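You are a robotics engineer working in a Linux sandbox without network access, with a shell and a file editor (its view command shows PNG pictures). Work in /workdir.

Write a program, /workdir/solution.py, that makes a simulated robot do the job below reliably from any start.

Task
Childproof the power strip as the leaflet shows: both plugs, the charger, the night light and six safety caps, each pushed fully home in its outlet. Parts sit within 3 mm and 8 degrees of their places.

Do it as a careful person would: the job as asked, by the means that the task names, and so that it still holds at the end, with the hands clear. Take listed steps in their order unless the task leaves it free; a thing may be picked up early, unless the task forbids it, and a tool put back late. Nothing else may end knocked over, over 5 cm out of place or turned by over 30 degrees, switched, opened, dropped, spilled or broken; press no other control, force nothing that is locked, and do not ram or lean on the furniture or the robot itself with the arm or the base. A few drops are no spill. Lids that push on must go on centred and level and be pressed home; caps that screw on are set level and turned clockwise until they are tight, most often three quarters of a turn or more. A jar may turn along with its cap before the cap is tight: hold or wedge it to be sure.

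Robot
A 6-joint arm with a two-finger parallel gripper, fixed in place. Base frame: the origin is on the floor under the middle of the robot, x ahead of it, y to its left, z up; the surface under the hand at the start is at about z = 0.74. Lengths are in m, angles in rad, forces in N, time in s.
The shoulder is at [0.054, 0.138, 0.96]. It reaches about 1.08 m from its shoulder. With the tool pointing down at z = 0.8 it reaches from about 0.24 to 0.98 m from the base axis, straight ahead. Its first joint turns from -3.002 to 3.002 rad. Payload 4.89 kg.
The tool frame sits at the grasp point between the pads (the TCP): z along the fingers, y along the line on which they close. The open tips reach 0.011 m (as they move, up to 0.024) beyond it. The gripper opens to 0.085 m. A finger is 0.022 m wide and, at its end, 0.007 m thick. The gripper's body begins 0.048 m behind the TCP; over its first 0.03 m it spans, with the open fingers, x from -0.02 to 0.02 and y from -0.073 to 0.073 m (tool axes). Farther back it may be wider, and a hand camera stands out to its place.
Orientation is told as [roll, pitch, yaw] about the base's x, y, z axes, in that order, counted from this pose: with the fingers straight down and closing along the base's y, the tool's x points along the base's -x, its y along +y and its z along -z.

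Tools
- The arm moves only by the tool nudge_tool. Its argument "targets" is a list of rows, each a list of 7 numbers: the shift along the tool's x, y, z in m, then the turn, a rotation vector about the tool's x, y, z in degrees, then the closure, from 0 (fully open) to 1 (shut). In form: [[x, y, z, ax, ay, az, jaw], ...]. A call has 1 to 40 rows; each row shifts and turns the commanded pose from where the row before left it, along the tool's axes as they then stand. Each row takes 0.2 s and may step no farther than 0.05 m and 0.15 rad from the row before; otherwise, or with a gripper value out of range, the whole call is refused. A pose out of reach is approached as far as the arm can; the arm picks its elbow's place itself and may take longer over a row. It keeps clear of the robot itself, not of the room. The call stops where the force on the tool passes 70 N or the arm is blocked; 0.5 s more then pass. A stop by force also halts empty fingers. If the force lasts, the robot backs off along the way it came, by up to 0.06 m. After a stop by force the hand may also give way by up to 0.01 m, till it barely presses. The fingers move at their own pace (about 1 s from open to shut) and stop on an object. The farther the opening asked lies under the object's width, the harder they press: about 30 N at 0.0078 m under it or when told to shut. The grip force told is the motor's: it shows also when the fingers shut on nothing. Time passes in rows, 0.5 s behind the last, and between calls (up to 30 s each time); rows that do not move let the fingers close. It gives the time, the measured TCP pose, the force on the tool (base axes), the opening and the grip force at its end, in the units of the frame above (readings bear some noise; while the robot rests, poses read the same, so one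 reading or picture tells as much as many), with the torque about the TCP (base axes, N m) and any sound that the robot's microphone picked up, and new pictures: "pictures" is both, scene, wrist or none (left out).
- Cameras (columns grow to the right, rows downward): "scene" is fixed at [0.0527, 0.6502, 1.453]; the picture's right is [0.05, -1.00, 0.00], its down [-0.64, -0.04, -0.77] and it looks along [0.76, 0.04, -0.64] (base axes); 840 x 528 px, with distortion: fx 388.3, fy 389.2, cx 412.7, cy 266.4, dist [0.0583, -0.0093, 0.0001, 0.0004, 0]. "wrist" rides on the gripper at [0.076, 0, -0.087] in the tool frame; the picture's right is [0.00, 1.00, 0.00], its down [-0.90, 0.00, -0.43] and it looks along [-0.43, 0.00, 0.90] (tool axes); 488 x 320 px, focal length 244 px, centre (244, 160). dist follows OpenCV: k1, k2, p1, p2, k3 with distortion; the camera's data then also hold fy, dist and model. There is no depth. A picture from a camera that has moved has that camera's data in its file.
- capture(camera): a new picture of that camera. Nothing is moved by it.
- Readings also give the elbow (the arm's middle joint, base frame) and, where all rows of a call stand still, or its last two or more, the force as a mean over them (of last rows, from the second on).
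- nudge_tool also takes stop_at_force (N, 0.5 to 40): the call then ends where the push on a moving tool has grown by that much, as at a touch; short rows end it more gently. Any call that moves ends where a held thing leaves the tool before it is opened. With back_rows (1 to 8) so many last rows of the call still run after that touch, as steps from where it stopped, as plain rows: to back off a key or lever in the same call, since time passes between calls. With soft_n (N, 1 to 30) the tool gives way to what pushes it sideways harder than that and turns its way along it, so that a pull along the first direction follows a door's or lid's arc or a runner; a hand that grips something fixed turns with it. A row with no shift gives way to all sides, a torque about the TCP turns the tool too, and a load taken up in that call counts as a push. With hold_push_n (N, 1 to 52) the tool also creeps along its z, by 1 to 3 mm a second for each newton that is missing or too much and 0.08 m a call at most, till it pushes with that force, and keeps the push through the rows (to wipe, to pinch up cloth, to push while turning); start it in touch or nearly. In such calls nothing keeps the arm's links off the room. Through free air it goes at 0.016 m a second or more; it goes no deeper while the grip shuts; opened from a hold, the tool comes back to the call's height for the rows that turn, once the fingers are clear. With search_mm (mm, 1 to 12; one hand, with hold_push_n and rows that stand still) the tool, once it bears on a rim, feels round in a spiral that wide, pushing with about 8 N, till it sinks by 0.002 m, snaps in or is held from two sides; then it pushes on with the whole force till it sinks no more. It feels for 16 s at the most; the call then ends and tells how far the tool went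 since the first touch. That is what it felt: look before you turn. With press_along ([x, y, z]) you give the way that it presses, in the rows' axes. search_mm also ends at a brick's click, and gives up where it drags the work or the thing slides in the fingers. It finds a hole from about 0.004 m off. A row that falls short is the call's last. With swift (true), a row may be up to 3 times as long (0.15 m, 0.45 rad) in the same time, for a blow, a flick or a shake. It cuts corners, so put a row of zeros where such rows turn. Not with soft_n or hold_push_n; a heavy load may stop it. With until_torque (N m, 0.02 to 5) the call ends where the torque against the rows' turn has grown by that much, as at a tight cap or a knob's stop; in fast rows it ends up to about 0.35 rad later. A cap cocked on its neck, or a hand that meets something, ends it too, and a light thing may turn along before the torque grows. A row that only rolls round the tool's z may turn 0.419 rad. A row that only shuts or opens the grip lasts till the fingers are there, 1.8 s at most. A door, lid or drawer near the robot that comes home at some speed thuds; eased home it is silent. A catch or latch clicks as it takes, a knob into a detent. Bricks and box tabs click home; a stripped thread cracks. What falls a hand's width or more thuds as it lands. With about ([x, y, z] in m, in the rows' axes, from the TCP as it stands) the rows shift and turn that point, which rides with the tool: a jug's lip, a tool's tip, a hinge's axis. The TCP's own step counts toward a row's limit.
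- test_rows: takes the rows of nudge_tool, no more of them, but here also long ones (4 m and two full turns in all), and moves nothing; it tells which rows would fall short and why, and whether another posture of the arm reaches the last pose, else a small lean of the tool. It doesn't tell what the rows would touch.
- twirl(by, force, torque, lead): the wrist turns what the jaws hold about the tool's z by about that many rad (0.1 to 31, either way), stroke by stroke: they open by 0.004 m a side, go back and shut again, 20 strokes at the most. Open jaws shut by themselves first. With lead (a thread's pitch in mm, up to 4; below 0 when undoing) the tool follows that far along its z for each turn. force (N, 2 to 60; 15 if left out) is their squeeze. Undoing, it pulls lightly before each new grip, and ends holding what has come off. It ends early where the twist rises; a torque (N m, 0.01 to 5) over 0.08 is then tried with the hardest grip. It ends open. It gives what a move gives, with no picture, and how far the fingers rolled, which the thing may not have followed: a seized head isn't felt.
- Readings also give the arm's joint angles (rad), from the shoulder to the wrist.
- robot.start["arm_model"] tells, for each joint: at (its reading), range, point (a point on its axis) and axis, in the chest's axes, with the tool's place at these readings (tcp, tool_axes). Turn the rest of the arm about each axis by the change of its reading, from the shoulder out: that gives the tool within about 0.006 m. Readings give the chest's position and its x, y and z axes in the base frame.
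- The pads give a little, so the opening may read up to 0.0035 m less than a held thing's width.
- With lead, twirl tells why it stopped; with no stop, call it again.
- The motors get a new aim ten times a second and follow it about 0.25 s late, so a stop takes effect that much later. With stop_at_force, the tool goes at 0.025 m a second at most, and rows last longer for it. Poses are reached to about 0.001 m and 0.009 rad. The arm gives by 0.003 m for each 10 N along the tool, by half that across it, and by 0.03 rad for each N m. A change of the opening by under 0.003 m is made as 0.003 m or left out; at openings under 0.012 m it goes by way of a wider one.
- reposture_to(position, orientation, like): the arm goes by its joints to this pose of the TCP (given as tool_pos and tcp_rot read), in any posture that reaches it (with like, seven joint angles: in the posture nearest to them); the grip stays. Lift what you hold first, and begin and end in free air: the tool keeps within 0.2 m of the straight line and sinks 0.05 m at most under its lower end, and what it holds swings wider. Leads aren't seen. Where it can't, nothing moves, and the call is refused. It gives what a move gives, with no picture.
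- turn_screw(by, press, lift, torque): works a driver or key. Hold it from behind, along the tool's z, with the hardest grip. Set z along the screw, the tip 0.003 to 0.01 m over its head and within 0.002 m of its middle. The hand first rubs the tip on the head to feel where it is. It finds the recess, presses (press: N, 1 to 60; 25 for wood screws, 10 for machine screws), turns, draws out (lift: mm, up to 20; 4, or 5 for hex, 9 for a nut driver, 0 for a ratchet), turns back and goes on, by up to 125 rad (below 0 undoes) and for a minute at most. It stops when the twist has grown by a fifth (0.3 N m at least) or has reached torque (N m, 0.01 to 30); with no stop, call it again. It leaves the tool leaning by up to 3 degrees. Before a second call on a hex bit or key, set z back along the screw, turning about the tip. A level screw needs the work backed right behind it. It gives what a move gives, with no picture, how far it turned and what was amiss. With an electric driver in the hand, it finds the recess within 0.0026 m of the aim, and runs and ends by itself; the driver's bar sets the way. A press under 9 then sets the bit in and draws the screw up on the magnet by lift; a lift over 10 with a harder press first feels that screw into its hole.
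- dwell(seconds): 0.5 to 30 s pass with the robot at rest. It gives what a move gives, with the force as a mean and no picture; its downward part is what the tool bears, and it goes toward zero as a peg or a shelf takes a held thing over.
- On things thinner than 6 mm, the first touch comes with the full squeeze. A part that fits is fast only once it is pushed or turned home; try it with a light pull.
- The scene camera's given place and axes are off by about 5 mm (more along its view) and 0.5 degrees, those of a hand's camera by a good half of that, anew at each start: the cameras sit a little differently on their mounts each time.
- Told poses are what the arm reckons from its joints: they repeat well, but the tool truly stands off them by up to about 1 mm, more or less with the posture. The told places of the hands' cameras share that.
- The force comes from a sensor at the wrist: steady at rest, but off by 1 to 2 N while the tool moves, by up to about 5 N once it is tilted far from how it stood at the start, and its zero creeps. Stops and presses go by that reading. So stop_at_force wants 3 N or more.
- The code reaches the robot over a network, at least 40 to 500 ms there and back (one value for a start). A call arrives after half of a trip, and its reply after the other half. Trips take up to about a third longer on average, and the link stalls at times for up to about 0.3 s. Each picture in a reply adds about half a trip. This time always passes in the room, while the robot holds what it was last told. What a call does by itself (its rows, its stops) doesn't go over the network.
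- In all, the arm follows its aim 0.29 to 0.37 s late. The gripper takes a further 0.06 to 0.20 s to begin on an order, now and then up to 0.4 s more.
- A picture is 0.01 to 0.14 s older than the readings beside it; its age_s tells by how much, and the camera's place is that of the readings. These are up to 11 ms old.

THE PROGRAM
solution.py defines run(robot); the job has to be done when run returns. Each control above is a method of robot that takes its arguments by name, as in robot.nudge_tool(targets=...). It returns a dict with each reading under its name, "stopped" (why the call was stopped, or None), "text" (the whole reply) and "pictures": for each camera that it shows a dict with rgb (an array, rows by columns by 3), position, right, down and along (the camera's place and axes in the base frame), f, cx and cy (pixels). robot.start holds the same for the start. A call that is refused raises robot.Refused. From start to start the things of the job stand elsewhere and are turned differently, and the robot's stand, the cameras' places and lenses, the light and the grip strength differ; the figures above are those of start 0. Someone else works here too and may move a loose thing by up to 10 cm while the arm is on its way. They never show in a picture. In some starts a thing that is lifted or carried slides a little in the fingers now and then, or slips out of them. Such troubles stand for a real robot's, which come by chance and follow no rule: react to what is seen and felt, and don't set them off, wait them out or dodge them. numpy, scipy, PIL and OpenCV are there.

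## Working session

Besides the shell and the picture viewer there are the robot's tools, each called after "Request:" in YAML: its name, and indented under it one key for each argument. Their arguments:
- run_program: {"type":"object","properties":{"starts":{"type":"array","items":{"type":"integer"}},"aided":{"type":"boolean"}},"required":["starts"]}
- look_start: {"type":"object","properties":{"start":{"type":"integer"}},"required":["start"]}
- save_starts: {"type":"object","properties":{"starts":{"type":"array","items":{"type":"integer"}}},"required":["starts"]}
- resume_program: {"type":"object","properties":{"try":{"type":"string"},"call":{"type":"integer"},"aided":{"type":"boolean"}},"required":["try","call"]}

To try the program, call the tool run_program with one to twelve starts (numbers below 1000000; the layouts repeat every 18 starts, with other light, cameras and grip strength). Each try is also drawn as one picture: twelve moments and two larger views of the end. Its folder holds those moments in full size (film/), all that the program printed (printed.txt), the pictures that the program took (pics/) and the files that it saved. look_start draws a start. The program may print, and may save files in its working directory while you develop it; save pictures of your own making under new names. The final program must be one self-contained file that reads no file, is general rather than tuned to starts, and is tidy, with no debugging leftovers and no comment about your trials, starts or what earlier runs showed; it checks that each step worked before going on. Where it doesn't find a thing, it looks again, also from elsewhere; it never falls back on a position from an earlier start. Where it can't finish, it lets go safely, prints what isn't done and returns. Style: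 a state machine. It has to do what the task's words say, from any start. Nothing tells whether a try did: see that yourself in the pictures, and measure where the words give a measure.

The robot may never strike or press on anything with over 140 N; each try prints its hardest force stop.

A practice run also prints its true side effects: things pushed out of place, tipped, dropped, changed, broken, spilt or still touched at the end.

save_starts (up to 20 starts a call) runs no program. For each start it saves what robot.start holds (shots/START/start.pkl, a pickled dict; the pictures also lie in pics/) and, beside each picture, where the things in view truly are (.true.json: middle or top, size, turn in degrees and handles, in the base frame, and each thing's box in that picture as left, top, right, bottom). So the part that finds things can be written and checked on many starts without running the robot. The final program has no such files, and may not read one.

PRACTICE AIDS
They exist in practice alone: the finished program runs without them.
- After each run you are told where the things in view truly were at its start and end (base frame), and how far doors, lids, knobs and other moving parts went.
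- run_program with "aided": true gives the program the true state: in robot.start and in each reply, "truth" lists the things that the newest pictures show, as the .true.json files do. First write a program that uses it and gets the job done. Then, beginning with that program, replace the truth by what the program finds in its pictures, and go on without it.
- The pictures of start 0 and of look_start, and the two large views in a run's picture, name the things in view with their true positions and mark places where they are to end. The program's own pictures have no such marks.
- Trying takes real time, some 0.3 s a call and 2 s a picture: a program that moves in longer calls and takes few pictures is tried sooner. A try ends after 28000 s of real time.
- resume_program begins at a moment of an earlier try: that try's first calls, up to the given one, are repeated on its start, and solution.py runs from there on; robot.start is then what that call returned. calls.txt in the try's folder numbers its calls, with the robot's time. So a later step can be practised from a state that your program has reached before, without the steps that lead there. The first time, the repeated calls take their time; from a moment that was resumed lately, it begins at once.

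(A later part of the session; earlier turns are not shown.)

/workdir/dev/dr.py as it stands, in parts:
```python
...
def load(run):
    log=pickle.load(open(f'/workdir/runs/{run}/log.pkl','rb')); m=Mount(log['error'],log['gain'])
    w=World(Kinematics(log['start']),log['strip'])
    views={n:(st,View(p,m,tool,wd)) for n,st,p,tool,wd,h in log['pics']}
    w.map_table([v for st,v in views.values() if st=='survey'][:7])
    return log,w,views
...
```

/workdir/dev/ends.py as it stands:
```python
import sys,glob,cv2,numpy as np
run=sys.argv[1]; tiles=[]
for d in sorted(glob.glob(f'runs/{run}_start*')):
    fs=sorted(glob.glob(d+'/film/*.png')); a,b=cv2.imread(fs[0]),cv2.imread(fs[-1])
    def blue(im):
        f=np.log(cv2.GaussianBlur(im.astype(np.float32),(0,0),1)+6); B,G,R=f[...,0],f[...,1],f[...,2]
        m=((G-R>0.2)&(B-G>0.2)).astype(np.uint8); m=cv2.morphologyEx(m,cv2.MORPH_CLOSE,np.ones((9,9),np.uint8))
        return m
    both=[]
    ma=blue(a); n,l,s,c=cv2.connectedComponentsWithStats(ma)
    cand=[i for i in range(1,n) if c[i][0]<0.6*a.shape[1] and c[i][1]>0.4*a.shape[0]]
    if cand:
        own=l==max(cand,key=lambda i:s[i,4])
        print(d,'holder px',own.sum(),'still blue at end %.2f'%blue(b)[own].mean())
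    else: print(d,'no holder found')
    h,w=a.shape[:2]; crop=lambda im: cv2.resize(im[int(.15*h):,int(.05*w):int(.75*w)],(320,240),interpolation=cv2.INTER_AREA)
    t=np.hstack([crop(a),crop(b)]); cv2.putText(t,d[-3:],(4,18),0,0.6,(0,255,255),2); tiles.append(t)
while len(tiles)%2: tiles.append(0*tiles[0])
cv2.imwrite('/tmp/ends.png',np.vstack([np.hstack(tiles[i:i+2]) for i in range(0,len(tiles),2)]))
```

View /tmp/ends.png

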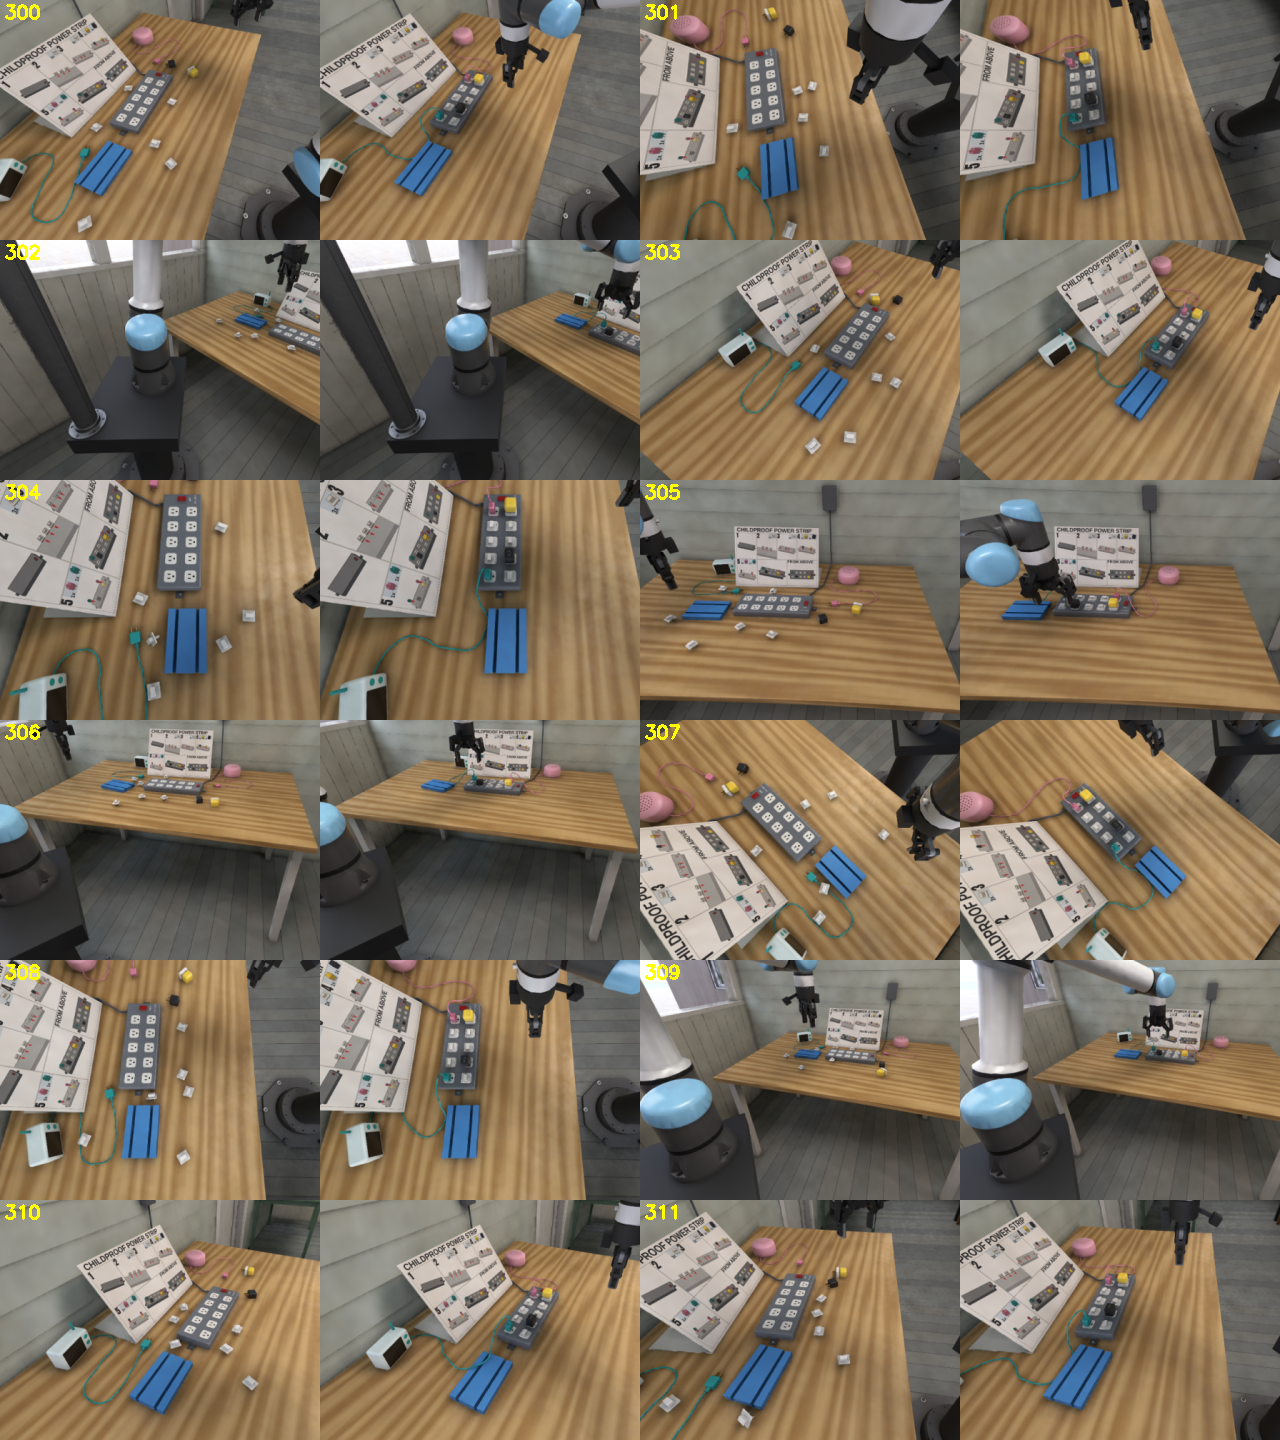

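Request:
run_program:
  starts: [312,313,314,315,316,317,318,319,320,321,322,323]
  aided: false

```text
start 312: the program ran to its end; ended at 652 s after 348 calls; force stops 0; side effects: none; picture: runs/040_start312/film.png
truly, at the start (base frame, m): safety cap middle [0.387, 0.576, 0.755], turned 117.0 degrees; safety cap middle [0.707, 0.631, 0.755], turned 60.0 degrees; safety cap middle [0.452, 0.435, 0.755], turned -142.0 degrees; safety cap middle [0.596, 0.377, 0.755], turned 73.0 degrees; safety cap middle [0.763, 0.578, 0.755], turned 78.0 degrees; safety cap middle [0.346, 0.743, 0.755], turned -40.0 degrees; phone charger middle [0.839, 0.306, 0.754], turned -40.0 degrees; night light middle [0.759, 0.182, 0.758], turned -26.0 degrees; baby monitor plug middle [0.551, 0.754, 0.749], turned -141.0 degrees; sound machine plug middle [0.889, 0.369, 0.749], turned 38.0 degrees
truly, at the end (base frame, m): safety cap middle [0.645, 0.459, 0.771], turned 135.0 degrees; safety cap middle [0.647, 0.54, 0.771], turned 136.0 degrees; safety cap middle [0.566, 0.538, 0.771], turned 135.0 degrees; safety cap middle [0.726, 0.461, 0.771], turned 135.0 degrees; safety cap middle [0.686, 0.5, 0.771], turned 135.0 degrees; safety cap middle [0.685, 0.42, 0.771], turned -45.0 degrees; phone charger middle [0.606, 0.499, 0.781], turned 135.0 degrees; night light middle [0.725, 0.38, 0.787], turned 135.0 degrees; baby monitor plug middle [0.607, 0.579, 0.784], turned 135.0 degrees; sound machine plug middle [0.765, 0.421, 0.784], turned 135.0 degrees; cap holder middle [0.459, 0.651, 0.75], turned -43.0 degrees
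carry: a move fell short: stopped in row 5: the held thing left the tool; the commanded pose is now the measured one
All ten outlets are filled as the leaflet shows.

start 313: the program ran to its end; ended at 722 s after 363 calls; force stops 0; side effects: none; picture: runs/040_start313/film.png
truly, at the start (base frame, m): safety cap middle [0.431, 0.414, 0.755], turned -135.0 degrees; safety cap middle [0.55, 0.358, 0.755], turned -40.0 degrees; safety cap middle [0.596, 0.281, 0.755], turned 38.0 degrees; safety cap middle [0.39, 0.341, 0.755], turned 17.0 degrees; safety cap middle [0.557, 0.798, 0.754], turned 90.0 degrees; safety cap middle [0.348, 0.406, 0.755], turned -141.0 degrees; phone charger middle [0.904, 0.116, 0.754], turned -5.0 degrees; night light middle [0.854, -0.017, 0.758], turned -31.0 degrees; baby monitor plug middle [0.595, 0.63, 0.749], turned -153.0 degrees; sound machine plug middle [1.007, 0.145, 0.749], turned 57.0 degrees; cap holder middle [0.52, 0.524, 0.75], turned -29.0 degrees
truly, at the end (base frame, m): safety cap middle [0.797, 0.319, 0.771], turned 135.0 degrees; safety cap middle [0.757, 0.359, 0.771], turned -45.0 degrees; safety cap middle [0.718, 0.398, 0.771], turned -44.0 degrees; safety cap middle [0.637, 0.397, 0.771], turned -45.0 degrees; safety cap middle [0.756, 0.278, 0.771], turned -45.0 degrees; safety cap middle [0.716, 0.318, 0.771], turned 135.0 degrees; phone charger middle [0.677, 0.358, 0.781], turned -45.0 degrees; night light middle [0.796, 0.239, 0.787], turned 135.0 degrees; baby monitor plug middle [0.678, 0.438, 0.784], turned 135.0 degrees; sound machine plug middle [0.837, 0.28, 0.784], turned 135.0 degrees; cap holder middle [0.52, 0.524, 0.75], turned -29.0 degrees
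All ten outlets are filled as the leaflet shows.

start 314: the program ran to its end; ended at 711 s after 346 calls; force stops 0; side effects: none; picture: runs/040_start314/film.png
truly, at the start (base frame, m): safety cap middle [0.601, 0.6, 0.753], turned 106.0 degrees; safety cap middle [0.345, 0.661, 0.755], turned -153.0 degrees; safety cap middle [0.573, 0.371, 0.755], turned 141.0 degrees; safety cap middle [0.448, 0.533, 0.755], turned 23.0 degrees; safety cap middle [0.415, 0.432, 0.755], turned -141.0 degrees; safety cap middle [0.664, 0.381, 0.755], turned -88.0 degrees; phone charger middle [0.749, 0.239, 0.754], turned -40.0 degrees; night light middle [1.019, 0.261, 0.758], turned -69.0 degrees; baby monitor plug middle [0.582, 0.725, 0.749], turned -142.0 degrees; sound machine plug middle [0.962, 0.345, 0.749], turned 49.0 degrees
truly, at the end (base frame, m): safety cap middle [0.718, 0.54, 0.771], turned 135.0 degrees; safety cap middle [0.756, 0.419, 0.771], turned 135.0 degrees; safety cap middle [0.797, 0.46, 0.771], turned 135.0 degrees; safety cap middle [0.637, 0.538, 0.771], turned -45.0 degrees; safety cap middle [0.716, 0.459, 0.771], turned 135.0 degrees; safety cap middle [0.757, 0.5, 0.771], turned -45.0 degrees; phone charger middle [0.677, 0.499, 0.781], turned 136.0 degrees; night light middle [0.796, 0.38, 0.787], turned 135.0 degrees; baby monitor plug middle [0.678, 0.579, 0.784], turned 135.0 degrees; sound machine plug middle [0.836, 0.42, 0.784], turned 135.0 degrees; cap holder middle [0.52, 0.661, 0.75], turned -45.0 degrees
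All ten outlets are filled as the leaflet shows.

start 315: the program ran to its end; ended at 739 s after 366 calls; force stops 0; side effects: none; picture: runs/040_start315/film.png
truly, at the start (base frame, m): safety cap middle [0.54, 0.754, 0.755], turned -170.0 degrees; safety cap middle [0.652, 0.395, 0.755], turned -131.0 degrees; safety cap middle [0.694, 0.359, 0.755], turned 2.0 degrees; safety cap middle [0.606, 0.68, 0.755], turned -53.0 degrees; safety cap middle [0.617, 0.471, 0.755], turned 118.0 degrees; safety cap middle [0.816, 0.572, 0.755], turned 142.0 degrees; phone charger middle [0.85, 0.228, 0.754], turned -24.0 degrees; night light middle [1.053, 0.226, 0.758], turned -75.0 degrees; baby monitor plug middle [0.617, 0.767, 0.749], turned -154.0 degrees; sound machine plug middle [1.005, 0.325, 0.749], turned 62.0 degrees
truly, at the end (base frame, m): safety cap middle [0.756, 0.419, 0.771], turned 136.0 degrees; safety cap middle [0.716, 0.459, 0.771], turned -45.0 degrees; safety cap middle [0.797, 0.46, 0.771], turned -45.0 degrees; safety cap middle [0.637, 0.538, 0.771], turned -44.0 degrees; safety cap middle [0.757, 0.5, 0.771], turned 136.0 degrees; safety cap middle [0.718, 0.54, 0.771], turned 136.0 degrees; phone charger middle [0.677, 0.498, 0.781], turned 135.0 degrees; night light middle [0.796, 0.38, 0.787], turned 135.0 degrees; baby monitor plug middle [0.678, 0.579, 0.784], turned 135.0 degrees; sound machine plug middle [0.837, 0.42, 0.784], turned 135.0 degrees; cap holder middle [0.493, 0.586, 0.75], turned -14.0 degrees
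All ten outlets are filled as the leaflet shows.

start 316: the program ran to its end; ended at 693 s after 365 calls; force stops 0; side effects: none; picture: runs/040_start316/film.png
truly, at the start (base frame, m): safety cap middle [0.675, 0.206, 0.755], turned 105.0 degrees; safety cap middle [0.508, 0.466, 0.755], turned -118.0 degrees; safety cap middle [0.78, 0.455, 0.755], turned -29.0 degrees; safety cap middle [0.582, 0.268, 0.755], turned -5.0 degrees; safety cap middle [0.646, 0.573, 0.755], turned 47.0 degrees; safety cap middle [0.388, 0.501, 0.755], turned 162.0 degrees; phone charger middle [0.871, 0.191, 0.754], turned -41.0 degrees; night light middle [0.9, 0.061, 0.758], turned -87.0 degrees; baby monitor plug middle [0.621, 0.644, 0.749], turned -126.0 degrees; sound machine plug middle [0.974, 0.225, 0.749], turned 60.0 degrees
truly, at the end (base frame, m): safety cap middle [0.762, 0.354, 0.771], turned 135.0 degrees; safety cap middle [0.602, 0.432, 0.771], turned -45.0 degrees; safety cap middle [0.682, 0.433, 0.771], turned -45.0 degrees; safety cap middle [0.722, 0.394, 0.771], turned -45.0 degrees; safety cap middle [0.681, 0.353, 0.771], turned -46.0 degrees; safety cap middle [0.721, 0.313, 0.771], turned 135.0 degrees; phone charger middle [0.641, 0.393, 0.781], turned 135.0 degrees; night light middle [0.76, 0.274, 0.787], turned 135.0 degrees; baby monitor plug middle [0.643, 0.473, 0.784], turned 135.0 degrees; sound machine plug middle [0.801, 0.315, 0.784], turned 135.0 degrees
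All ten outlets are filled as the leaflet shows.

start 317: the program ran to its end; ended at 681 s after 325 calls; force stops 0; side effects: none; picture: runs/040_start317/film.png
truly, at the start (base frame, m): safety cap middle [0.514, 0.402, 0.755], turned -144.0 degrees; safety cap middle [0.61, 0.619, 0.755], turned -21.0 degrees; safety cap middle [0.233, 0.548, 0.755], turned 106.0 degrees; safety cap middle [0.282, 0.477, 0.755], turned 97.0 degrees; safety cap middle [0.738, 0.545, 0.755], turned 18.0 degrees; safety cap middle [0.635, 0.266, 0.755], turned -17.0 degrees; phone charger middle [0.703, 0.126, 0.754], turned -8.0 degrees; night light middle [0.968, 0.147, 0.758], turned -81.0 degrees; baby monitor plug middle [0.535, 0.682, 0.749], turned -152.0 degrees; sound machine plug middle [0.895, 0.277, 0.749], turned 23.0 degrees
truly, at the end (base frame, m): safety cap middle [0.687, 0.429, 0.771], turned 135.0 degrees; safety cap middle [0.566, 0.467, 0.771], turned -45.0 degrees; safety cap middle [0.685, 0.349, 0.771], turned 135.0 degrees; safety cap middle [0.646, 0.388, 0.771], turned 135.0 degrees; safety cap middle [0.647, 0.469, 0.771], turned -45.0 degrees; safety cap middle [0.726, 0.39, 0.771], turned 135.0 degrees; phone charger middle [0.606, 0.428, 0.781], turned 136.0 degrees; night light middle [0.725, 0.309, 0.787], turned 135.0 degrees; baby monitor plug middle [0.607, 0.508, 0.784], turned 135.0 degrees; sound machine plug middle [0.765, 0.35, 0.784], turned 135.0 degrees; cap holder middle [0.436, 0.601, 0.75], turned -45.0 degrees
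All ten outlets are filled as the leaflet shows.

start 318: the program ran to its end; ended at 728 s after 370 calls; force stops 0; side effects: none; picture: runs/040_start318/film.png
truly, at the start (base frame, m): safety cap middle [0.347, 0.468, 0.755], turned -160.0 degrees; safety cap middle [0.614, 0.675, 0.755], turned 35.0 degrees; safety cap middle [0.77, 0.516, 0.755], turned 69.0 degrees; safety cap middle [0.445, 0.494, 0.755], turned -129.0 degrees; safety cap middle [0.292, 0.747, 0.755], turned -88.0 degrees; safety cap middle [0.608, 0.366, 0.755], turned -143.0 degrees; phone charger middle [0.85, 0.284, 0.754], turned -8.0 degrees; night light middle [0.748, 0.206, 0.758], turned -76.0 degrees; baby monitor plug middle [0.527, 0.727, 0.749], turned -115.0 degrees; sound machine plug middle [0.907, 0.339, 0.749], turned 25.0 degrees; cap holder middle [0.442, 0.671, 0.75], turned -49.0 degrees
truly, at the end (base frame, m): safety cap middle [0.646, 0.459, 0.771], turned 136.0 degrees; safety cap middle [0.726, 0.46, 0.771], turned -45.0 degrees; safety cap middle [0.647, 0.54, 0.771], turned 136.0 degrees; safety cap middle [0.566, 0.538, 0.771], turned -45.0 degrees; safety cap middle [0.685, 0.419, 0.771], turned -45.0 degrees; safety cap middle [0.687, 0.5, 0.771], turned 135.0 degrees; phone charger middle [0.606, 0.499, 0.781], turned 135.0 degrees; night light middle [0.725, 0.38, 0.787], turned 135.0 degrees; baby monitor plug middle [0.607, 0.579, 0.784], turned 135.0 degrees; sound machine plug middle [0.766, 0.421, 0.784], turned 135.0 degrees; cap holder middle [0.442, 0.671, 0.75], turned -49.0 degrees
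All ten outlets are filled as the leaflet shows.

start 319: the program ran to its end; ended at 646 s after 356 calls; force stops 0; side effects: none; picture: runs/040_start319/film.png
truly, at the start (base frame, m): safety cap middle [0.767, 0.611, 0.755], turned -142.0 degrees; safety cap middle [0.63, 0.334, 0.755], turned 108.0 degrees; safety cap middle [0.584, 0.456, 0.755], turned -150.0 degrees; safety cap middle [0.667, 0.38, 0.755], turned 59.0 degrees; safety cap middle [0.455, 0.513, 0.755], turned 121.0 degrees; safety cap middle [0.422, 0.733, 0.755], turned 105.0 degrees; phone charger middle [0.881, 0.167, 0.754], turned 2.0 degrees; night light middle [1.012, 0.132, 0.758], turned -33.0 degrees; baby monitor plug middle [0.638, 0.696, 0.749], turned -99.0 degrees; sound machine plug middle [1.001, 0.308, 0.749], turned 46.0 degrees
truly, at the end (base frame, m): safety cap middle [0.753, 0.504, 0.771], turned 135.0 degrees; safety cap middle [0.832, 0.425, 0.771], turned 135.0 degrees; safety cap middle [0.672, 0.503, 0.771], turned 135.0 degrees; safety cap middle [0.793, 0.465, 0.771], turned 135.0 degrees; safety cap middle [0.752, 0.424, 0.771], turned 135.0 degrees; safety cap middle [0.791, 0.384, 0.771], turned 135.0 degrees; phone charger middle [0.712, 0.463, 0.781], turned 135.0 degrees; night light middle [0.831, 0.344, 0.787], turned 136.0 degrees; baby monitor plug middle [0.713, 0.543, 0.784], turned 135.0 degrees; sound machine plug middle [0.872, 0.386, 0.784], turned 135.0 degrees; cap holder middle [0.555, 0.626, 0.75], turned -45.0 degrees
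pick: the cap isn't where it was
All ten outlets are filled as the leaflet shows.

start 320: the program ran to its end; ended at 819 s after 337 calls; force stops 0; side effects: none; picture: runs/040_start320/film.png
truly, at the start (base frame, m): safety cap middle [0.423, 0.369, 0.755], turned 40.0 degrees; safety cap middle [0.508, 0.362, 0.755], turned 2.0 degrees; safety cap middle [0.658, 0.257, 0.755], turned 167.0 degrees; safety cap middle [0.69, 0.539, 0.755], turned 125.0 degrees; safety cap middle [0.596, 0.683, 0.755], turned 83.0 degrees; safety cap middle [0.336, 0.528, 0.755], turned 171.0 degrees; phone charger middle [0.829, 0.097, 0.754], turned -4.0 degrees; night light middle [0.956, 0.038, 0.758], turned -48.0 degrees; baby monitor plug middle [0.597, 0.604, 0.749], turned -131.0 degrees; sound machine plug middle [1.047, 0.252, 0.749], turned 27.0 degrees; cap holder middle [0.527, 0.543, 0.75], turned -40.0 degrees; baby monitor cord middle [0.573, 0.726, 0.743]
truly, at the end (base frame, m): safety cap middle [0.637, 0.397, 0.771], turned -45.0 degrees; safety cap middle [0.797, 0.319, 0.771], turned -45.0 degrees; safety cap middle [0.757, 0.359, 0.771], turned 135.0 degrees; safety cap middle [0.718, 0.398, 0.771], turned 135.0 degrees; safety cap middle [0.716, 0.317, 0.771], turned 135.0 degrees; safety cap middle [0.756, 0.278, 0.771], turned 135.0 degrees; phone charger middle [0.677, 0.357, 0.781], turned 135.0 degrees; night light middle [0.796, 0.238, 0.787], turned 135.0 degrees; baby monitor plug middle [0.679, 0.438, 0.784], turned 135.0 degrees; sound machine plug middle [0.837, 0.28, 0.784], turned 135.0 degrees
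All ten outlets are filled as the leaflet shows.

start 321: the program ran to its end; ended at 690 s after 366 calls; force stops 0; side effects: none; picture: runs/040_start321/film.png
truly, at the start (base frame, m): safety cap middle [0.254, 0.574, 0.755], turned 71.0 degrees; safety cap middle [0.256, 0.681, 0.755], turned -59.0 degrees; safety cap middle [0.392, 0.377, 0.755], turned 132.0 degrees; safety cap middle [0.602, 0.621, 0.755], turned 149.0 degrees; safety cap middle [0.426, 0.432, 0.755], turned 63.0 degrees; safety cap middle [0.593, 0.317, 0.755], turned -157.0 degrees; phone charger middle [0.81, 0.202, 0.754], turned -57.0 degrees; night light middle [0.838, 0.301, 0.758], turned -96.0 degrees; baby monitor plug middle [0.548, 0.699, 0.749], turned -141.0 degrees; sound machine plug middle [0.904, 0.351, 0.749], turned 35.0 degrees; cap holder middle [0.418, 0.625, 0.75], turned -47.0 degrees
truly, at the end (base frame, m): safety cap middle [0.65, 0.384, 0.771], turned -45.0 degrees; safety cap middle [0.61, 0.424, 0.771], turned -45.0 degrees; safety cap middle [0.531, 0.503, 0.771], turned 135.0 degrees; safety cap middle [0.611, 0.504, 0.771], turned 136.0 degrees; safety cap middle [0.691, 0.425, 0.771], turned 135.0 degrees; safety cap middle [0.651, 0.465, 0.771], turned 135.0 degrees; phone charger middle [0.57, 0.463, 0.781], turned 134.0 degrees; night light middle [0.689, 0.345, 0.787], turned 135.0 degrees; baby monitor plug middle [0.572, 0.543, 0.784], turned 135.0 degrees; sound machine plug middle [0.731, 0.386, 0.784], turned 135.0 degrees; cap holder middle [0.418, 0.625, 0.75], turned -47.0 degrees
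All ten outlets are filled as the leaflet shows.

start 322: the program ran to its end; ended at 697 s after 359 calls; force stops 0; side effects: none; picture: runs/040_start322/film.png
truly, at the start (base frame, m): safety cap middle [0.418, 0.796, 0.755], turned 147.0 degrees; safety cap middle [0.374, 0.501, 0.755], turned -139.0 degrees; safety cap middle [0.618, 0.678, 0.755], turned 23.0 degrees; safety cap middle [0.372, 0.602, 0.755], turned 163.0 degrees; safety cap middle [0.51, 0.723, 0.754], turned 76.0 degrees; safety cap middle [0.621, 0.345, 0.755], turned -161.0 degrees; phone charger middle [0.85, 0.259, 0.754], turned -39.0 degrees; night light middle [0.943, 0.24, 0.758], turned -66.0 degrees; baby monitor plug middle [0.549, 0.753, 0.749], turned -119.0 degrees; sound machine plug middle [0.914, 0.38, 0.749], turned 36.0 degrees; cap holder middle [0.449, 0.661, 0.75], turned -45.0 degrees
truly, at the end (base frame, m): safety cap middle [0.685, 0.419, 0.771], turned 135.0 degrees; safety cap middle [0.566, 0.538, 0.771], turned 135.0 degrees; safety cap middle [0.647, 0.54, 0.771], turned -45.0 degrees; safety cap middle [0.646, 0.459, 0.771], turned 135.0 degrees; safety cap middle [0.726, 0.46, 0.771], turned 135.0 degrees; safety cap middle [0.687, 0.5, 0.771], turned 136.0 degrees; phone charger middle [0.606, 0.499, 0.781], turned 135.0 degrees; night light middle [0.725, 0.38, 0.787], turned 135.0 degrees; baby monitor plug middle [0.608, 0.579, 0.784], turned 135.0 degrees; sound machine plug middle [0.766, 0.421, 0.784], turned 135.0 degrees; cap holder middle [0.449, 0.661, 0.75], turned -45.0 degrees
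All ten outlets are filled as the leaflet shows.

start 323: the program ran to its end; ended at 708 s after 383 calls; force stops 0; side effects: none; picture: runs/040_start323/film.png
truly, at the start (base frame, m): safety cap middle [0.383, 0.296, 0.755], turned -166.0 degrees; safety cap middle [0.62, 0.144, 0.755], turned -72.0 degrees; safety cap middle [0.547, 0.269, 0.755], turned -175.0 degrees; safety cap middle [0.59, 0.575, 0.755], turned -56.0 degrees; safety cap middle [0.758, 0.391, 0.755], turned 50.0 degrees; safety cap middle [0.357, 0.504, 0.755], turned 20.0 degrees; phone charger middle [0.824, 0.088, 0.754], turned -19.0 degrees; night light middle [0.978, 0.03, 0.758], turned -62.0 degrees; baby monitor plug middle [0.634, 0.518, 0.749], turned -123.0 degrees; sound machine plug middle [0.924, 0.127, 0.749], turned 52.0 degrees; cap holder middle [0.485, 0.466, 0.75], turned -45.0 degrees; baby monitor cord middle [0.587, 0.646, 0.743]
truly, at the end (base frame, m): safety cap middle [0.681, 0.282, 0.771], turned 135.0 degrees; safety cap middle [0.762, 0.284, 0.771], turned -45.0 degrees; safety cap middle [0.722, 0.323, 0.771], turned 135.0 degrees; safety cap middle [0.602, 0.361, 0.771], turned -45.0 degrees; safety cap middle [0.682, 0.363, 0.771], turned 135.0 degrees; safety cap middle [0.721, 0.243, 0.771], turned -45.0 degrees; phone charger middle [0.641, 0.322, 0.781], turned -45.0 degrees; night light middle [0.76, 0.203, 0.787], turned -45.0 degrees; baby monitor plug middle [0.643, 0.402, 0.784], turned 135.0 degrees; sound machine plug middle [0.802, 0.244, 0.784], turned 135.0 degrees; cap holder middle [0.485, 0.466, 0.75], turned -45.0 degrees
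press: the night light stands 2.3 mm proud
All ten outlets are filled as the leaflet shows.
```

```bash
cd /workdir; python3 dev/ends.py 040; head -5 runs/040_start323/calls.txt | cut -c1-300; wc -l runs/040_start323/calls.txt; ls runs/040_start323/pics | wc -l; python3 - <<'EOF'
import glob,json
for f in sorted(glob.glob('/workdir/shots/*/pics/*.true.json')):
    s=int(f.split('/')[3])
    if s%18 in (315%18,312%18,314%18,316%18,317%18):
        d=json.load(open(f)); items=d if isinstance(d,list) else d.get('things',d)
        for t in (items if isinstance(items,list) else items.values()):
            if isinstance(t,dict) and 'holder' in str(t.get('name','')): print(s,s%18,f.split('/')[-1],{k:v for k,v in t.items() if k not in('box','size')})
EOF
```

```text
runs/040_start312 holder px 2011 still blue at end 1.00
runs/040_start313 holder px 681 still blue at end 1.00
runs/040_start314 holder px 3573 still blue at end 1.00
runs/040_start315 holder px 2280 still blue at end 1.00
runs/040_start316 holder px 799 still blue at end 1.00
runs/040_start317 holder px 2325 still blue at end 1.00
runs/040_start318 holder px 1826 still blue at end 0.99
runs/040_start319 holder px 2597 still blue at end 1.00
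runs/040_start320 no holder found
runs/040_start321 holder px 2540 still blue at end 1.00
runs/040_start322 holder px 1099 still blue at end 0.99
runs/040_start323 no holder found
1 5.7 s nudge_tool
2 5.8 s capture
3 8.4 s nudge_tool
4 8.5 s capture
5 10.5 s nudge_tool
383 runs/040_start323/calls.txt
116
100 10 000_scene.true.json {'name': 'cap holder', 'centre': [0.453, 0.584, 0.75], 'yaw': -52.0, 'tilt': 0, 'foot_top_z': [0.74, 0.76]}
100 10 000_wrist.true.json {'name': 'cap holder', 'centre': [0.453, 0.584, 0.75], 'yaw': -52.0, 'tilt': 0, 'foot_top_z': [0.74, 0.76]}
11 11 000_scene.true.json {'name': 'cap holder', 'centre': [0.436, 0.601, 0.75], 'yaw': -45.0, 'tilt': 0, 'foot_top_z': [0.74, 0.76]}
11 11 000_wrist.true.json {'name': 'cap holder', 'centre': [0.436, 0.601, 0.75], 'yaw': -45.0, 'tilt': 0, 'foot_top_z': [0.74, 0.76]}
118 10 000_scene.true.json {'name': 'cap holder', 'centre': [0.453, 0.584, 0.75], 'yaw': -52.0, 'tilt': 0, 'foot_top_z': [0.74, 0.76]}
118 10 000_wrist.true.json {'name': 'cap holder', 'centre': [0.453, 0.584, 0.75], 'yaw': -52.0, 'tilt': 0, 'foot_top_z': [0.74, 0.76]}
137 11 000_scene.true.json {'name': 'cap holder', 'centre': [0.436, 0.601, 0.75], 'yaw': -45.0, 'tilt': 0, 'foot_top_z': [0.74, 0.76]}
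137 11 000_wrist.true.json {'name': 'cap holder', 'centre': [0.436, 0.601, 0.75], 'yaw': -45.0, 'tilt': 0, 'foot_top_z': [0.74, 0.76]}
150 6 000_scene.true.json {'name': 'cap holder', 'centre': [0.459, 0.651, 0.75], 'yaw': -43.0, 'tilt': 0, 'foot_top_z': [0.74, 0.76]}
150 6 000_wrist.true.json {'name': 'cap holder', 'centre': [0.459, 0.651, 0.75], 'yaw': -43.0, 'tilt': 0, 'foot_top_z': [0.74, 0.76]}
152 8 000_scene.true.json {'name': 'cap holder', 'centre': [0.519, 0.661, 0.75], 'yaw': -45.0, 'tilt': 0, 'foot_top_z': [0.74, 0.76]}
152 8 000_wrist.true.json {'name': 'cap holder', 'centre': [0.519, 0.661, 0.75], 'yaw': -45.0, 'tilt': 0, 'foot_top_z': [0.74, 0.76]}
155 11 000_scene.true.json {'name': 'cap holder', 'centre': [0.436, 0.601, 0.75], 'yaw': -45.0, 'tilt': 0, 'foot_top_z': [0.74, 0.76]}
155 11 000_wrist.true.json {'name': 'cap holder', 'centre': [0.436, 0.601, 0.75], 'yaw': -45.0, 'tilt': 0, 'foot_top_z': [0.74, 0.76]}
171 9 000_scene.true.json {'name': 'cap holder', 'centre': [0.493, 0.586, 0.75], 'yaw': -14.0, 'tilt': 0, 'foot_top_z': [0.74, 0.76]}
171 9 000_wrist.true.json {'name': 'cap holder', 'centre': [0.493, 0.586, 0.75], 'yaw': -14.0, 'tilt': 0, 'foot_top_z': [0.74, 0.76]}
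173 11 000_scene.true.json {'name': 'cap holder', 'centre': [0.436, 0.601, 0.75], 'yaw': -45.0, 'tilt': 0, 'foot_top_z': [0.74, 0.76]}
173 11 000_wrist.true.json {'name': 'cap holder', 'centre': [0.436, 0.601, 0.75], 'yaw': -45.0, 'tilt': 0, 'foot_top_z': [0.74, 0.76]}
6 6 000_scene.true.json {'name': 'cap holder', 'centre': [0.459, 0.651, 0.75], 'yaw': -43.0, 'tilt': 0, 'foot_top_z': [0.74, 0.76]}
6 6 000_wrist.true.json {'name': 'cap holder', 'centre': [0.459, 0.651, 0.75], 'yaw': -43.0, 'tilt': 0, 'foot_top_z': [0.74, 0.76]}
8 8 000_scene.true.json {'name': 'cap holder', 'centre': [0.52, 0.661, 0.75], 'yaw': -45.0, 'tilt': 0, 'foot_top_z': [0.74, 0.76]}
8 8 000_wrist.true.json {'name': 'cap holder', 'centre': [0.52, 0.661, 0.75], 'yaw': -45.0, 'tilt': 0, 'foot_top_z': [0.74, 0.76]}
9 9 000_scene.true.json {'name': 'cap holder', 'centre': [0.493, 0.586, 0.75], 'yaw': -14.0, 'tilt': 0, 'foot_top_z': [0.74, 0.76]}
9 9 000_wrist.true.json {'name': 'cap holder', 'centre': [0.493, 0.586, 0.75], 'yaw': -14.0, 'tilt': 0, 'foot_top_z': [0.74, 0.76]}
```

View /tmp/ends.png

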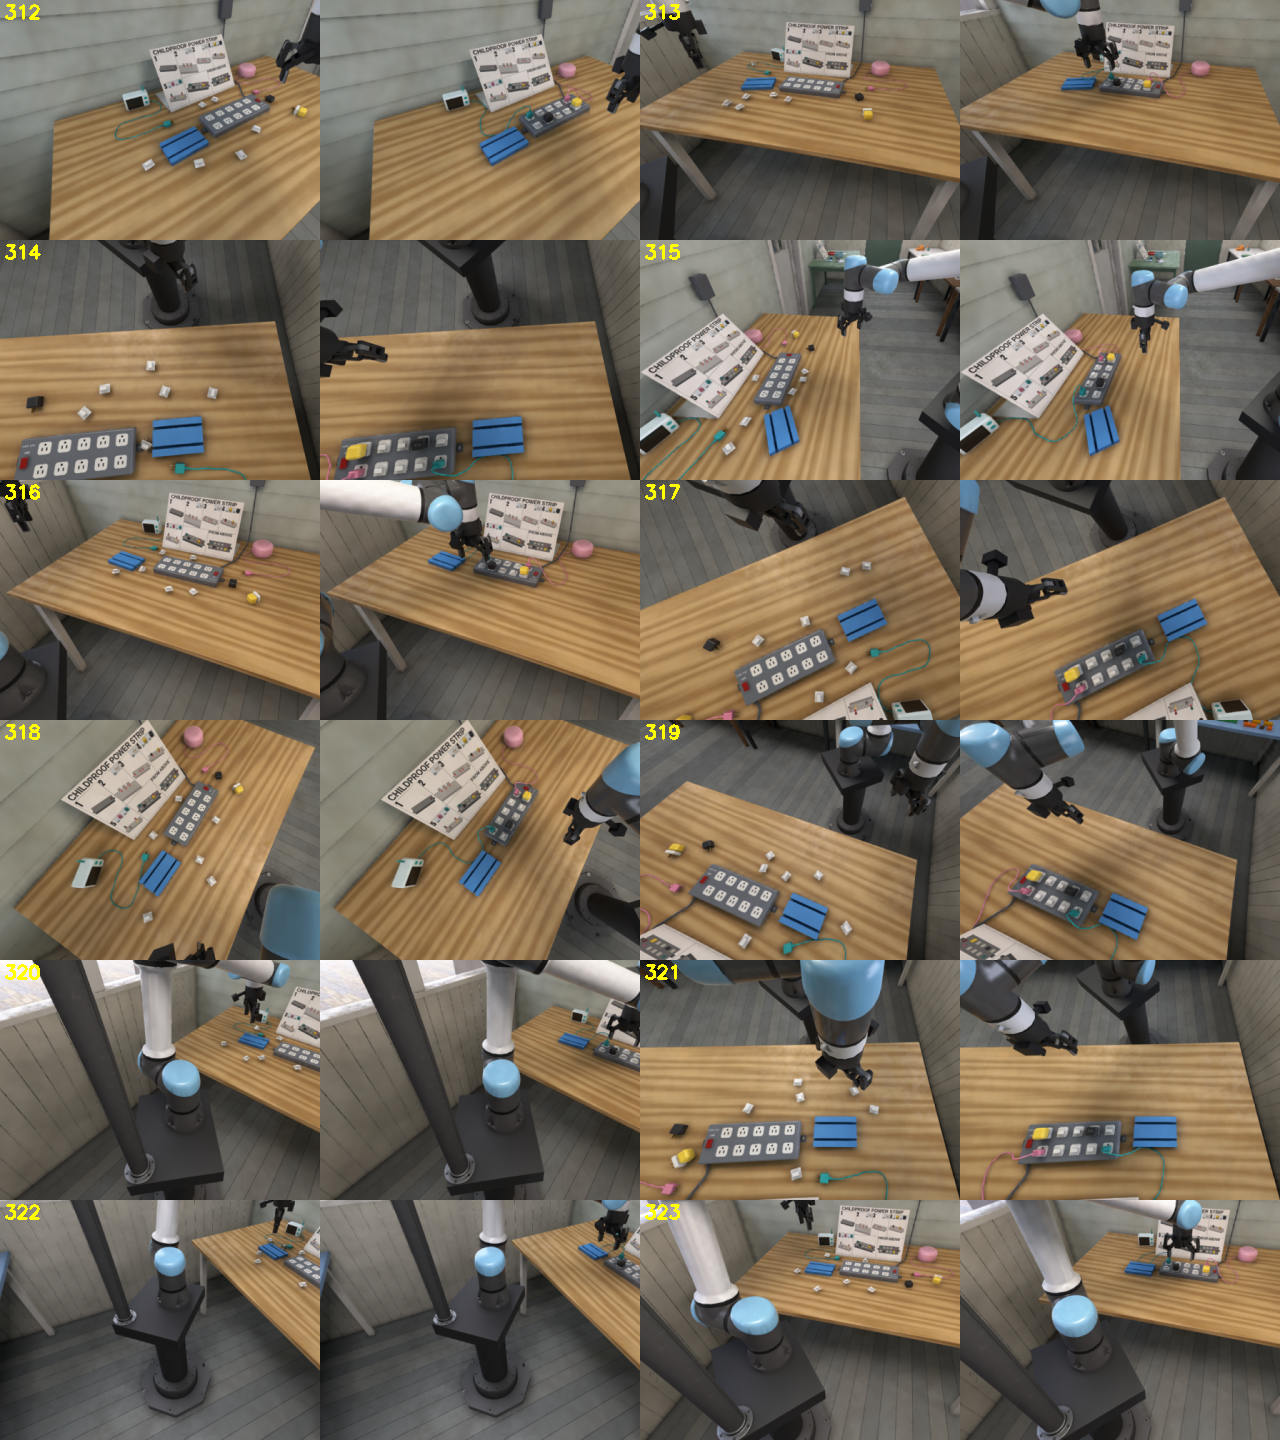

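```bash
cd /workdir; ls runs/040_start323/pics | head -6; cat dev/v.py; python3 - <<'EOF'
import re
for d in ['039_start304','039_start309','039_start310','040_start312','040_start319','040_start323']:
    L=[l.split() for l in open(f'/workdir/runs/{d}/calls.txt')]
    s=''.join('c' if l[3].startswith('capture') else 'n' for l in L)
    caps=[i for i,ch in enumerate(s) if ch=='c']
    print(d,len(caps),[(caps.index(m.start()),L[m.start()][0],L[m.start()][1],m.group().count('c')) for m in re.finditer(r'c(n{1,3}c){4,}',s)])
EOF
```

```text
000_scene.json
000_scene.png
000_wrist.json
000_wrist.png
003_wrist.json
003_wrist.png
import sys,pickle,glob,cv2,numpy as np
run=sys.argv[1]; ns=list(map(int,sys.argv[2].split(','))); sc=float(sys.argv[3]) if len(sys.argv)>3 else 1
log=pickle.load(open(glob.glob(f'/workdir/runs/{run}/log.pkl')[0],'rb'))
print([(n,st) for n,st,*_ in log['pics'] if min(ns)-30<n<max(ns)+30])
ims=[]
for n,st,p,*_ in log['pics']:
    if n in ns:
        im=cv2.resize(np.asarray(p['rgb'])[...,::-1].copy(),None,fx=sc,fy=sc,interpolation=cv2.INTER_CUBIC); cv2.putText(im,f'{n} {st}',(4,14),0,.5,(0,255,255),1); ims.append(im)
cols=int(sys.argv[4]) if len(sys.argv)>4 else 2
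while len(ims)%cols: ims.append(ims[0]*0)
cv2.imwrite('/tmp/a.png',np.vstack([np.hstack(ims[i:i+cols]) for i in range(0,len(ims),cols)]))
039_start304 60 [(0, '2', '6.0', 11), (23, '134', '282.8', 10)]
039_start309 60 [(0, '2', '5.3', 11), (35, '260', '471.3', 10)]
039_start310 59 [(0, '2', '5.3', 11), (26, '161', '315.0', 7)]
040_start312 54 [(0, '2', '5.3', 11), (26, '159', '287.3', 7)]
040_start319 57 [(0, '2', '6.6', 11), (17, '83', '154.1', 10)]
040_start323 56 [(0, '2', '5.8', 11), (32, '241', '441.2', 8)]
```

```bash
cd /workdir; python3 - <<'EOF'
import glob,cv2,numpy as np
rows=[]
for d,k,idx in [('039_start310',26,(-1,1,2,5,6)),('040_start312',26,(-1,1,2,5,6)),('040_start323',32,(-1,0,2,5,7)),('039_start309',35,(-4,-2,-1,0,6)),('039_start304',23,(0,1,2,3,7)),('040_start319',17,(0,1,2,3,7))]:
    fs=[f for f in sorted(glob.glob(f'runs/{d}/pics/*_wrist.png')) if not f.endswith('000_wrist.png')]
    r=[]
    for i in idx:
        f=fs[k+i]; im=cv2.resize(cv2.imread(f),(366,240),interpolation=cv2.INTER_AREA); cv2.putText(im,d[-3:]+' '+f.split('/')[-1][:3],(4,16),0,.55,(0,255,255),2); r.append(im)
    rows.append(np.hstack(r))
cv2.imwrite('/tmp/a.png',np.vstack(rows))
EOF
```

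```text
(no output)
```

View /tmp/a.png

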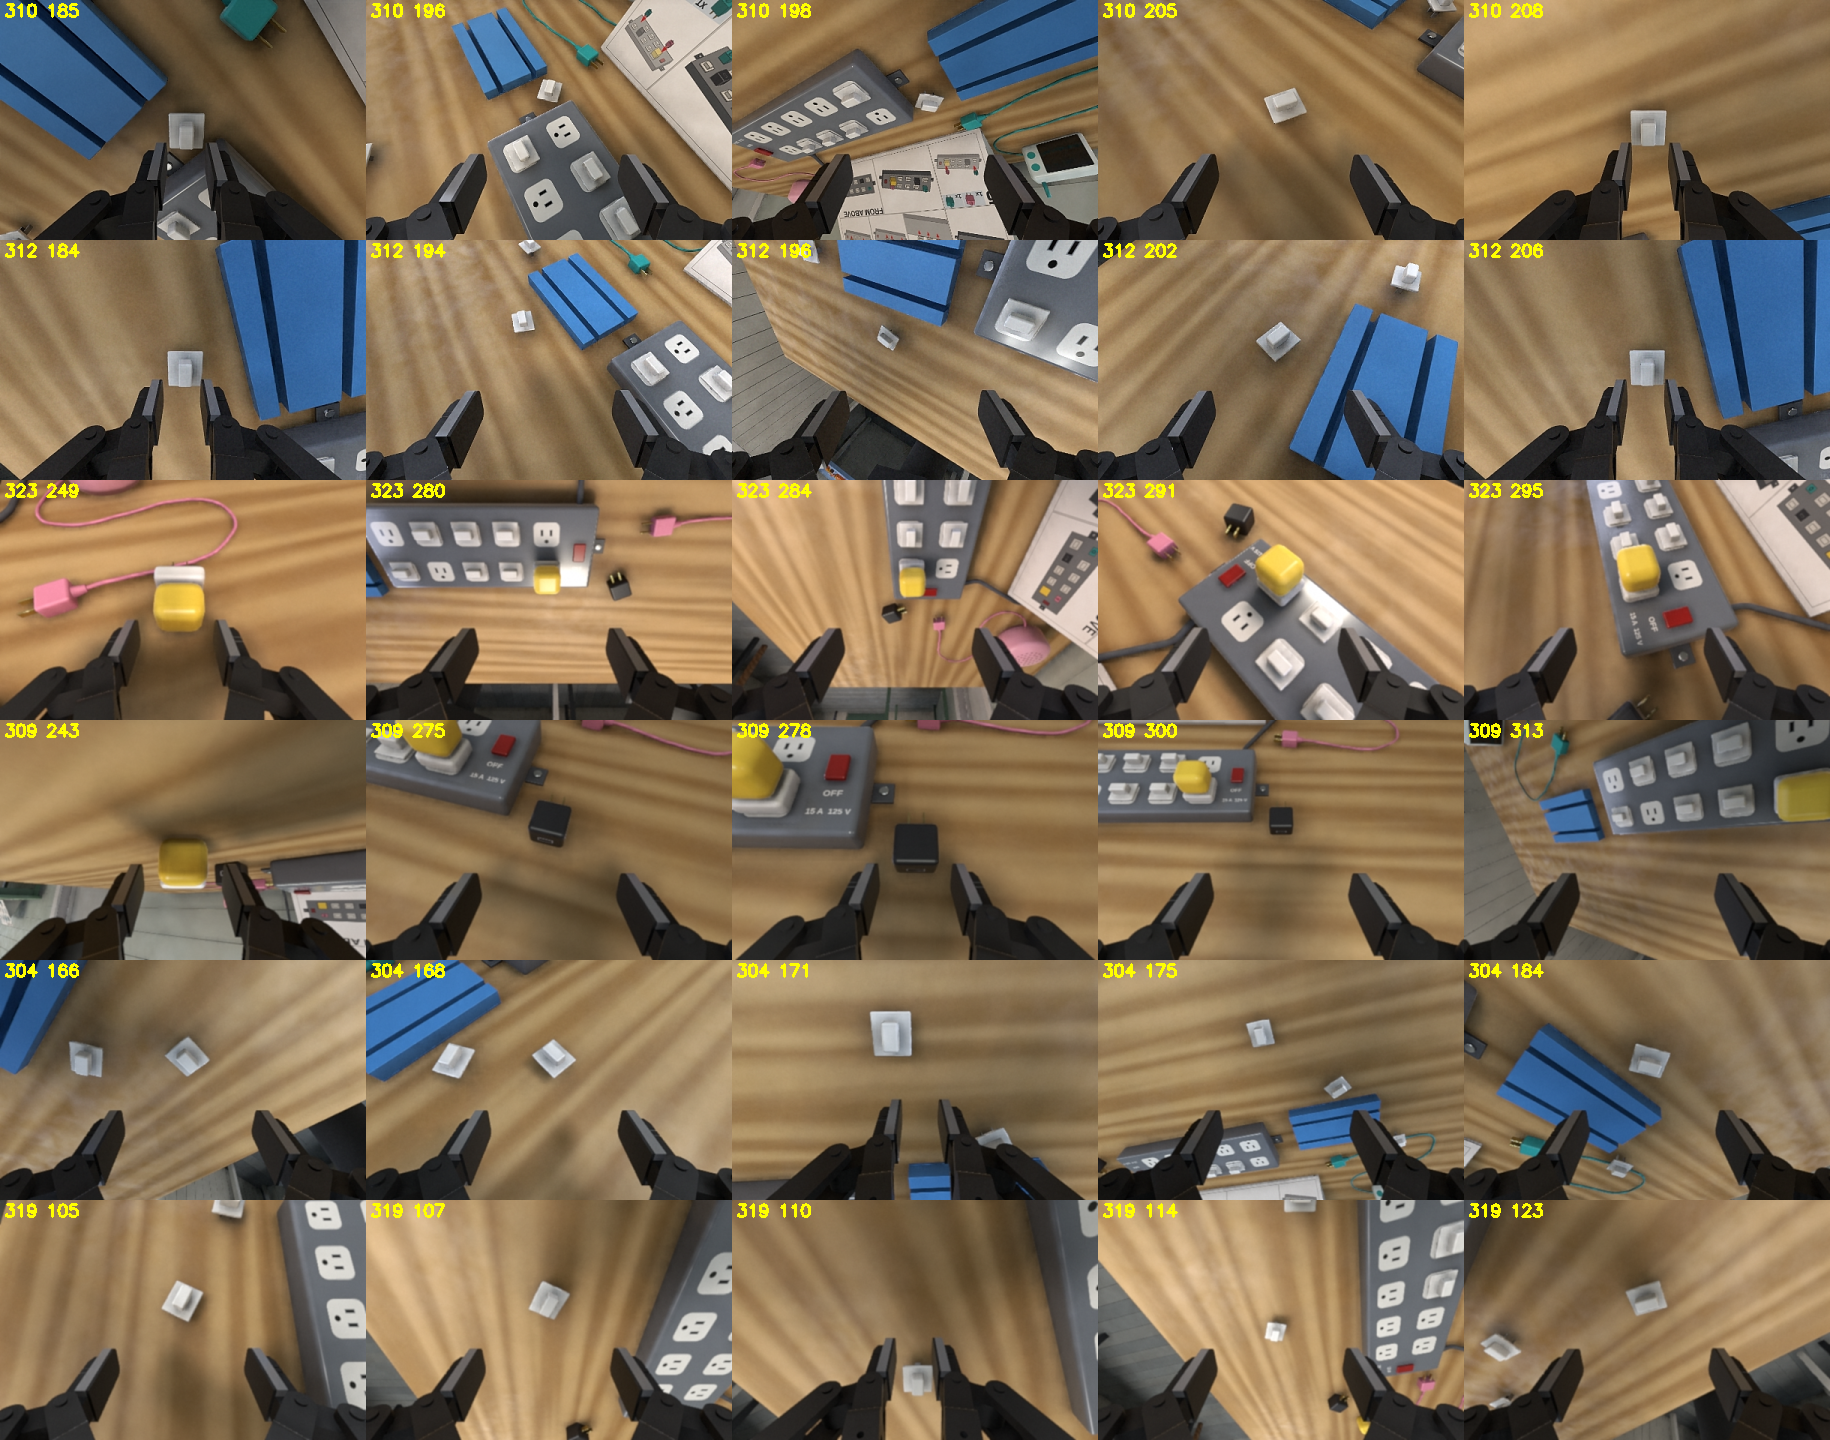

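```bash
cd /workdir; md5sum solution.py runs/039_start300/solution.py runs/040_start323/solution.py; grep -n -i -E "open\(|pickle|imwrite|imread|truth|debug|np\.load|np\.save|TODO|layout|trial" solution.py; grep -n "print(" solution.py; grep -n "^import\|^from" solution.py
```

```text
b4c81f95635280bc6f232b14a628cc17  solution.py
b4c81f95635280bc6f232b14a628cc17  runs/039_start300/solution.py
b4c81f95635280bc6f232b14a628cc17  runs/040_start323/solution.py
1527:                print(f"{state.name.lower()}: {trouble}")
1537:        print("Not done: " + "; ".join(missing) if missing else "All ten outlets are filled as the leaflet shows.")
7:import contextlib
8:import enum
9:import functools
10:import itertools
11:from dataclasses import dataclass, field, replace
13:import cv2
14:import numpy as np
15:from scipy.optimize import least_squares
16:from scipy.spatial.transform import Rotation
```

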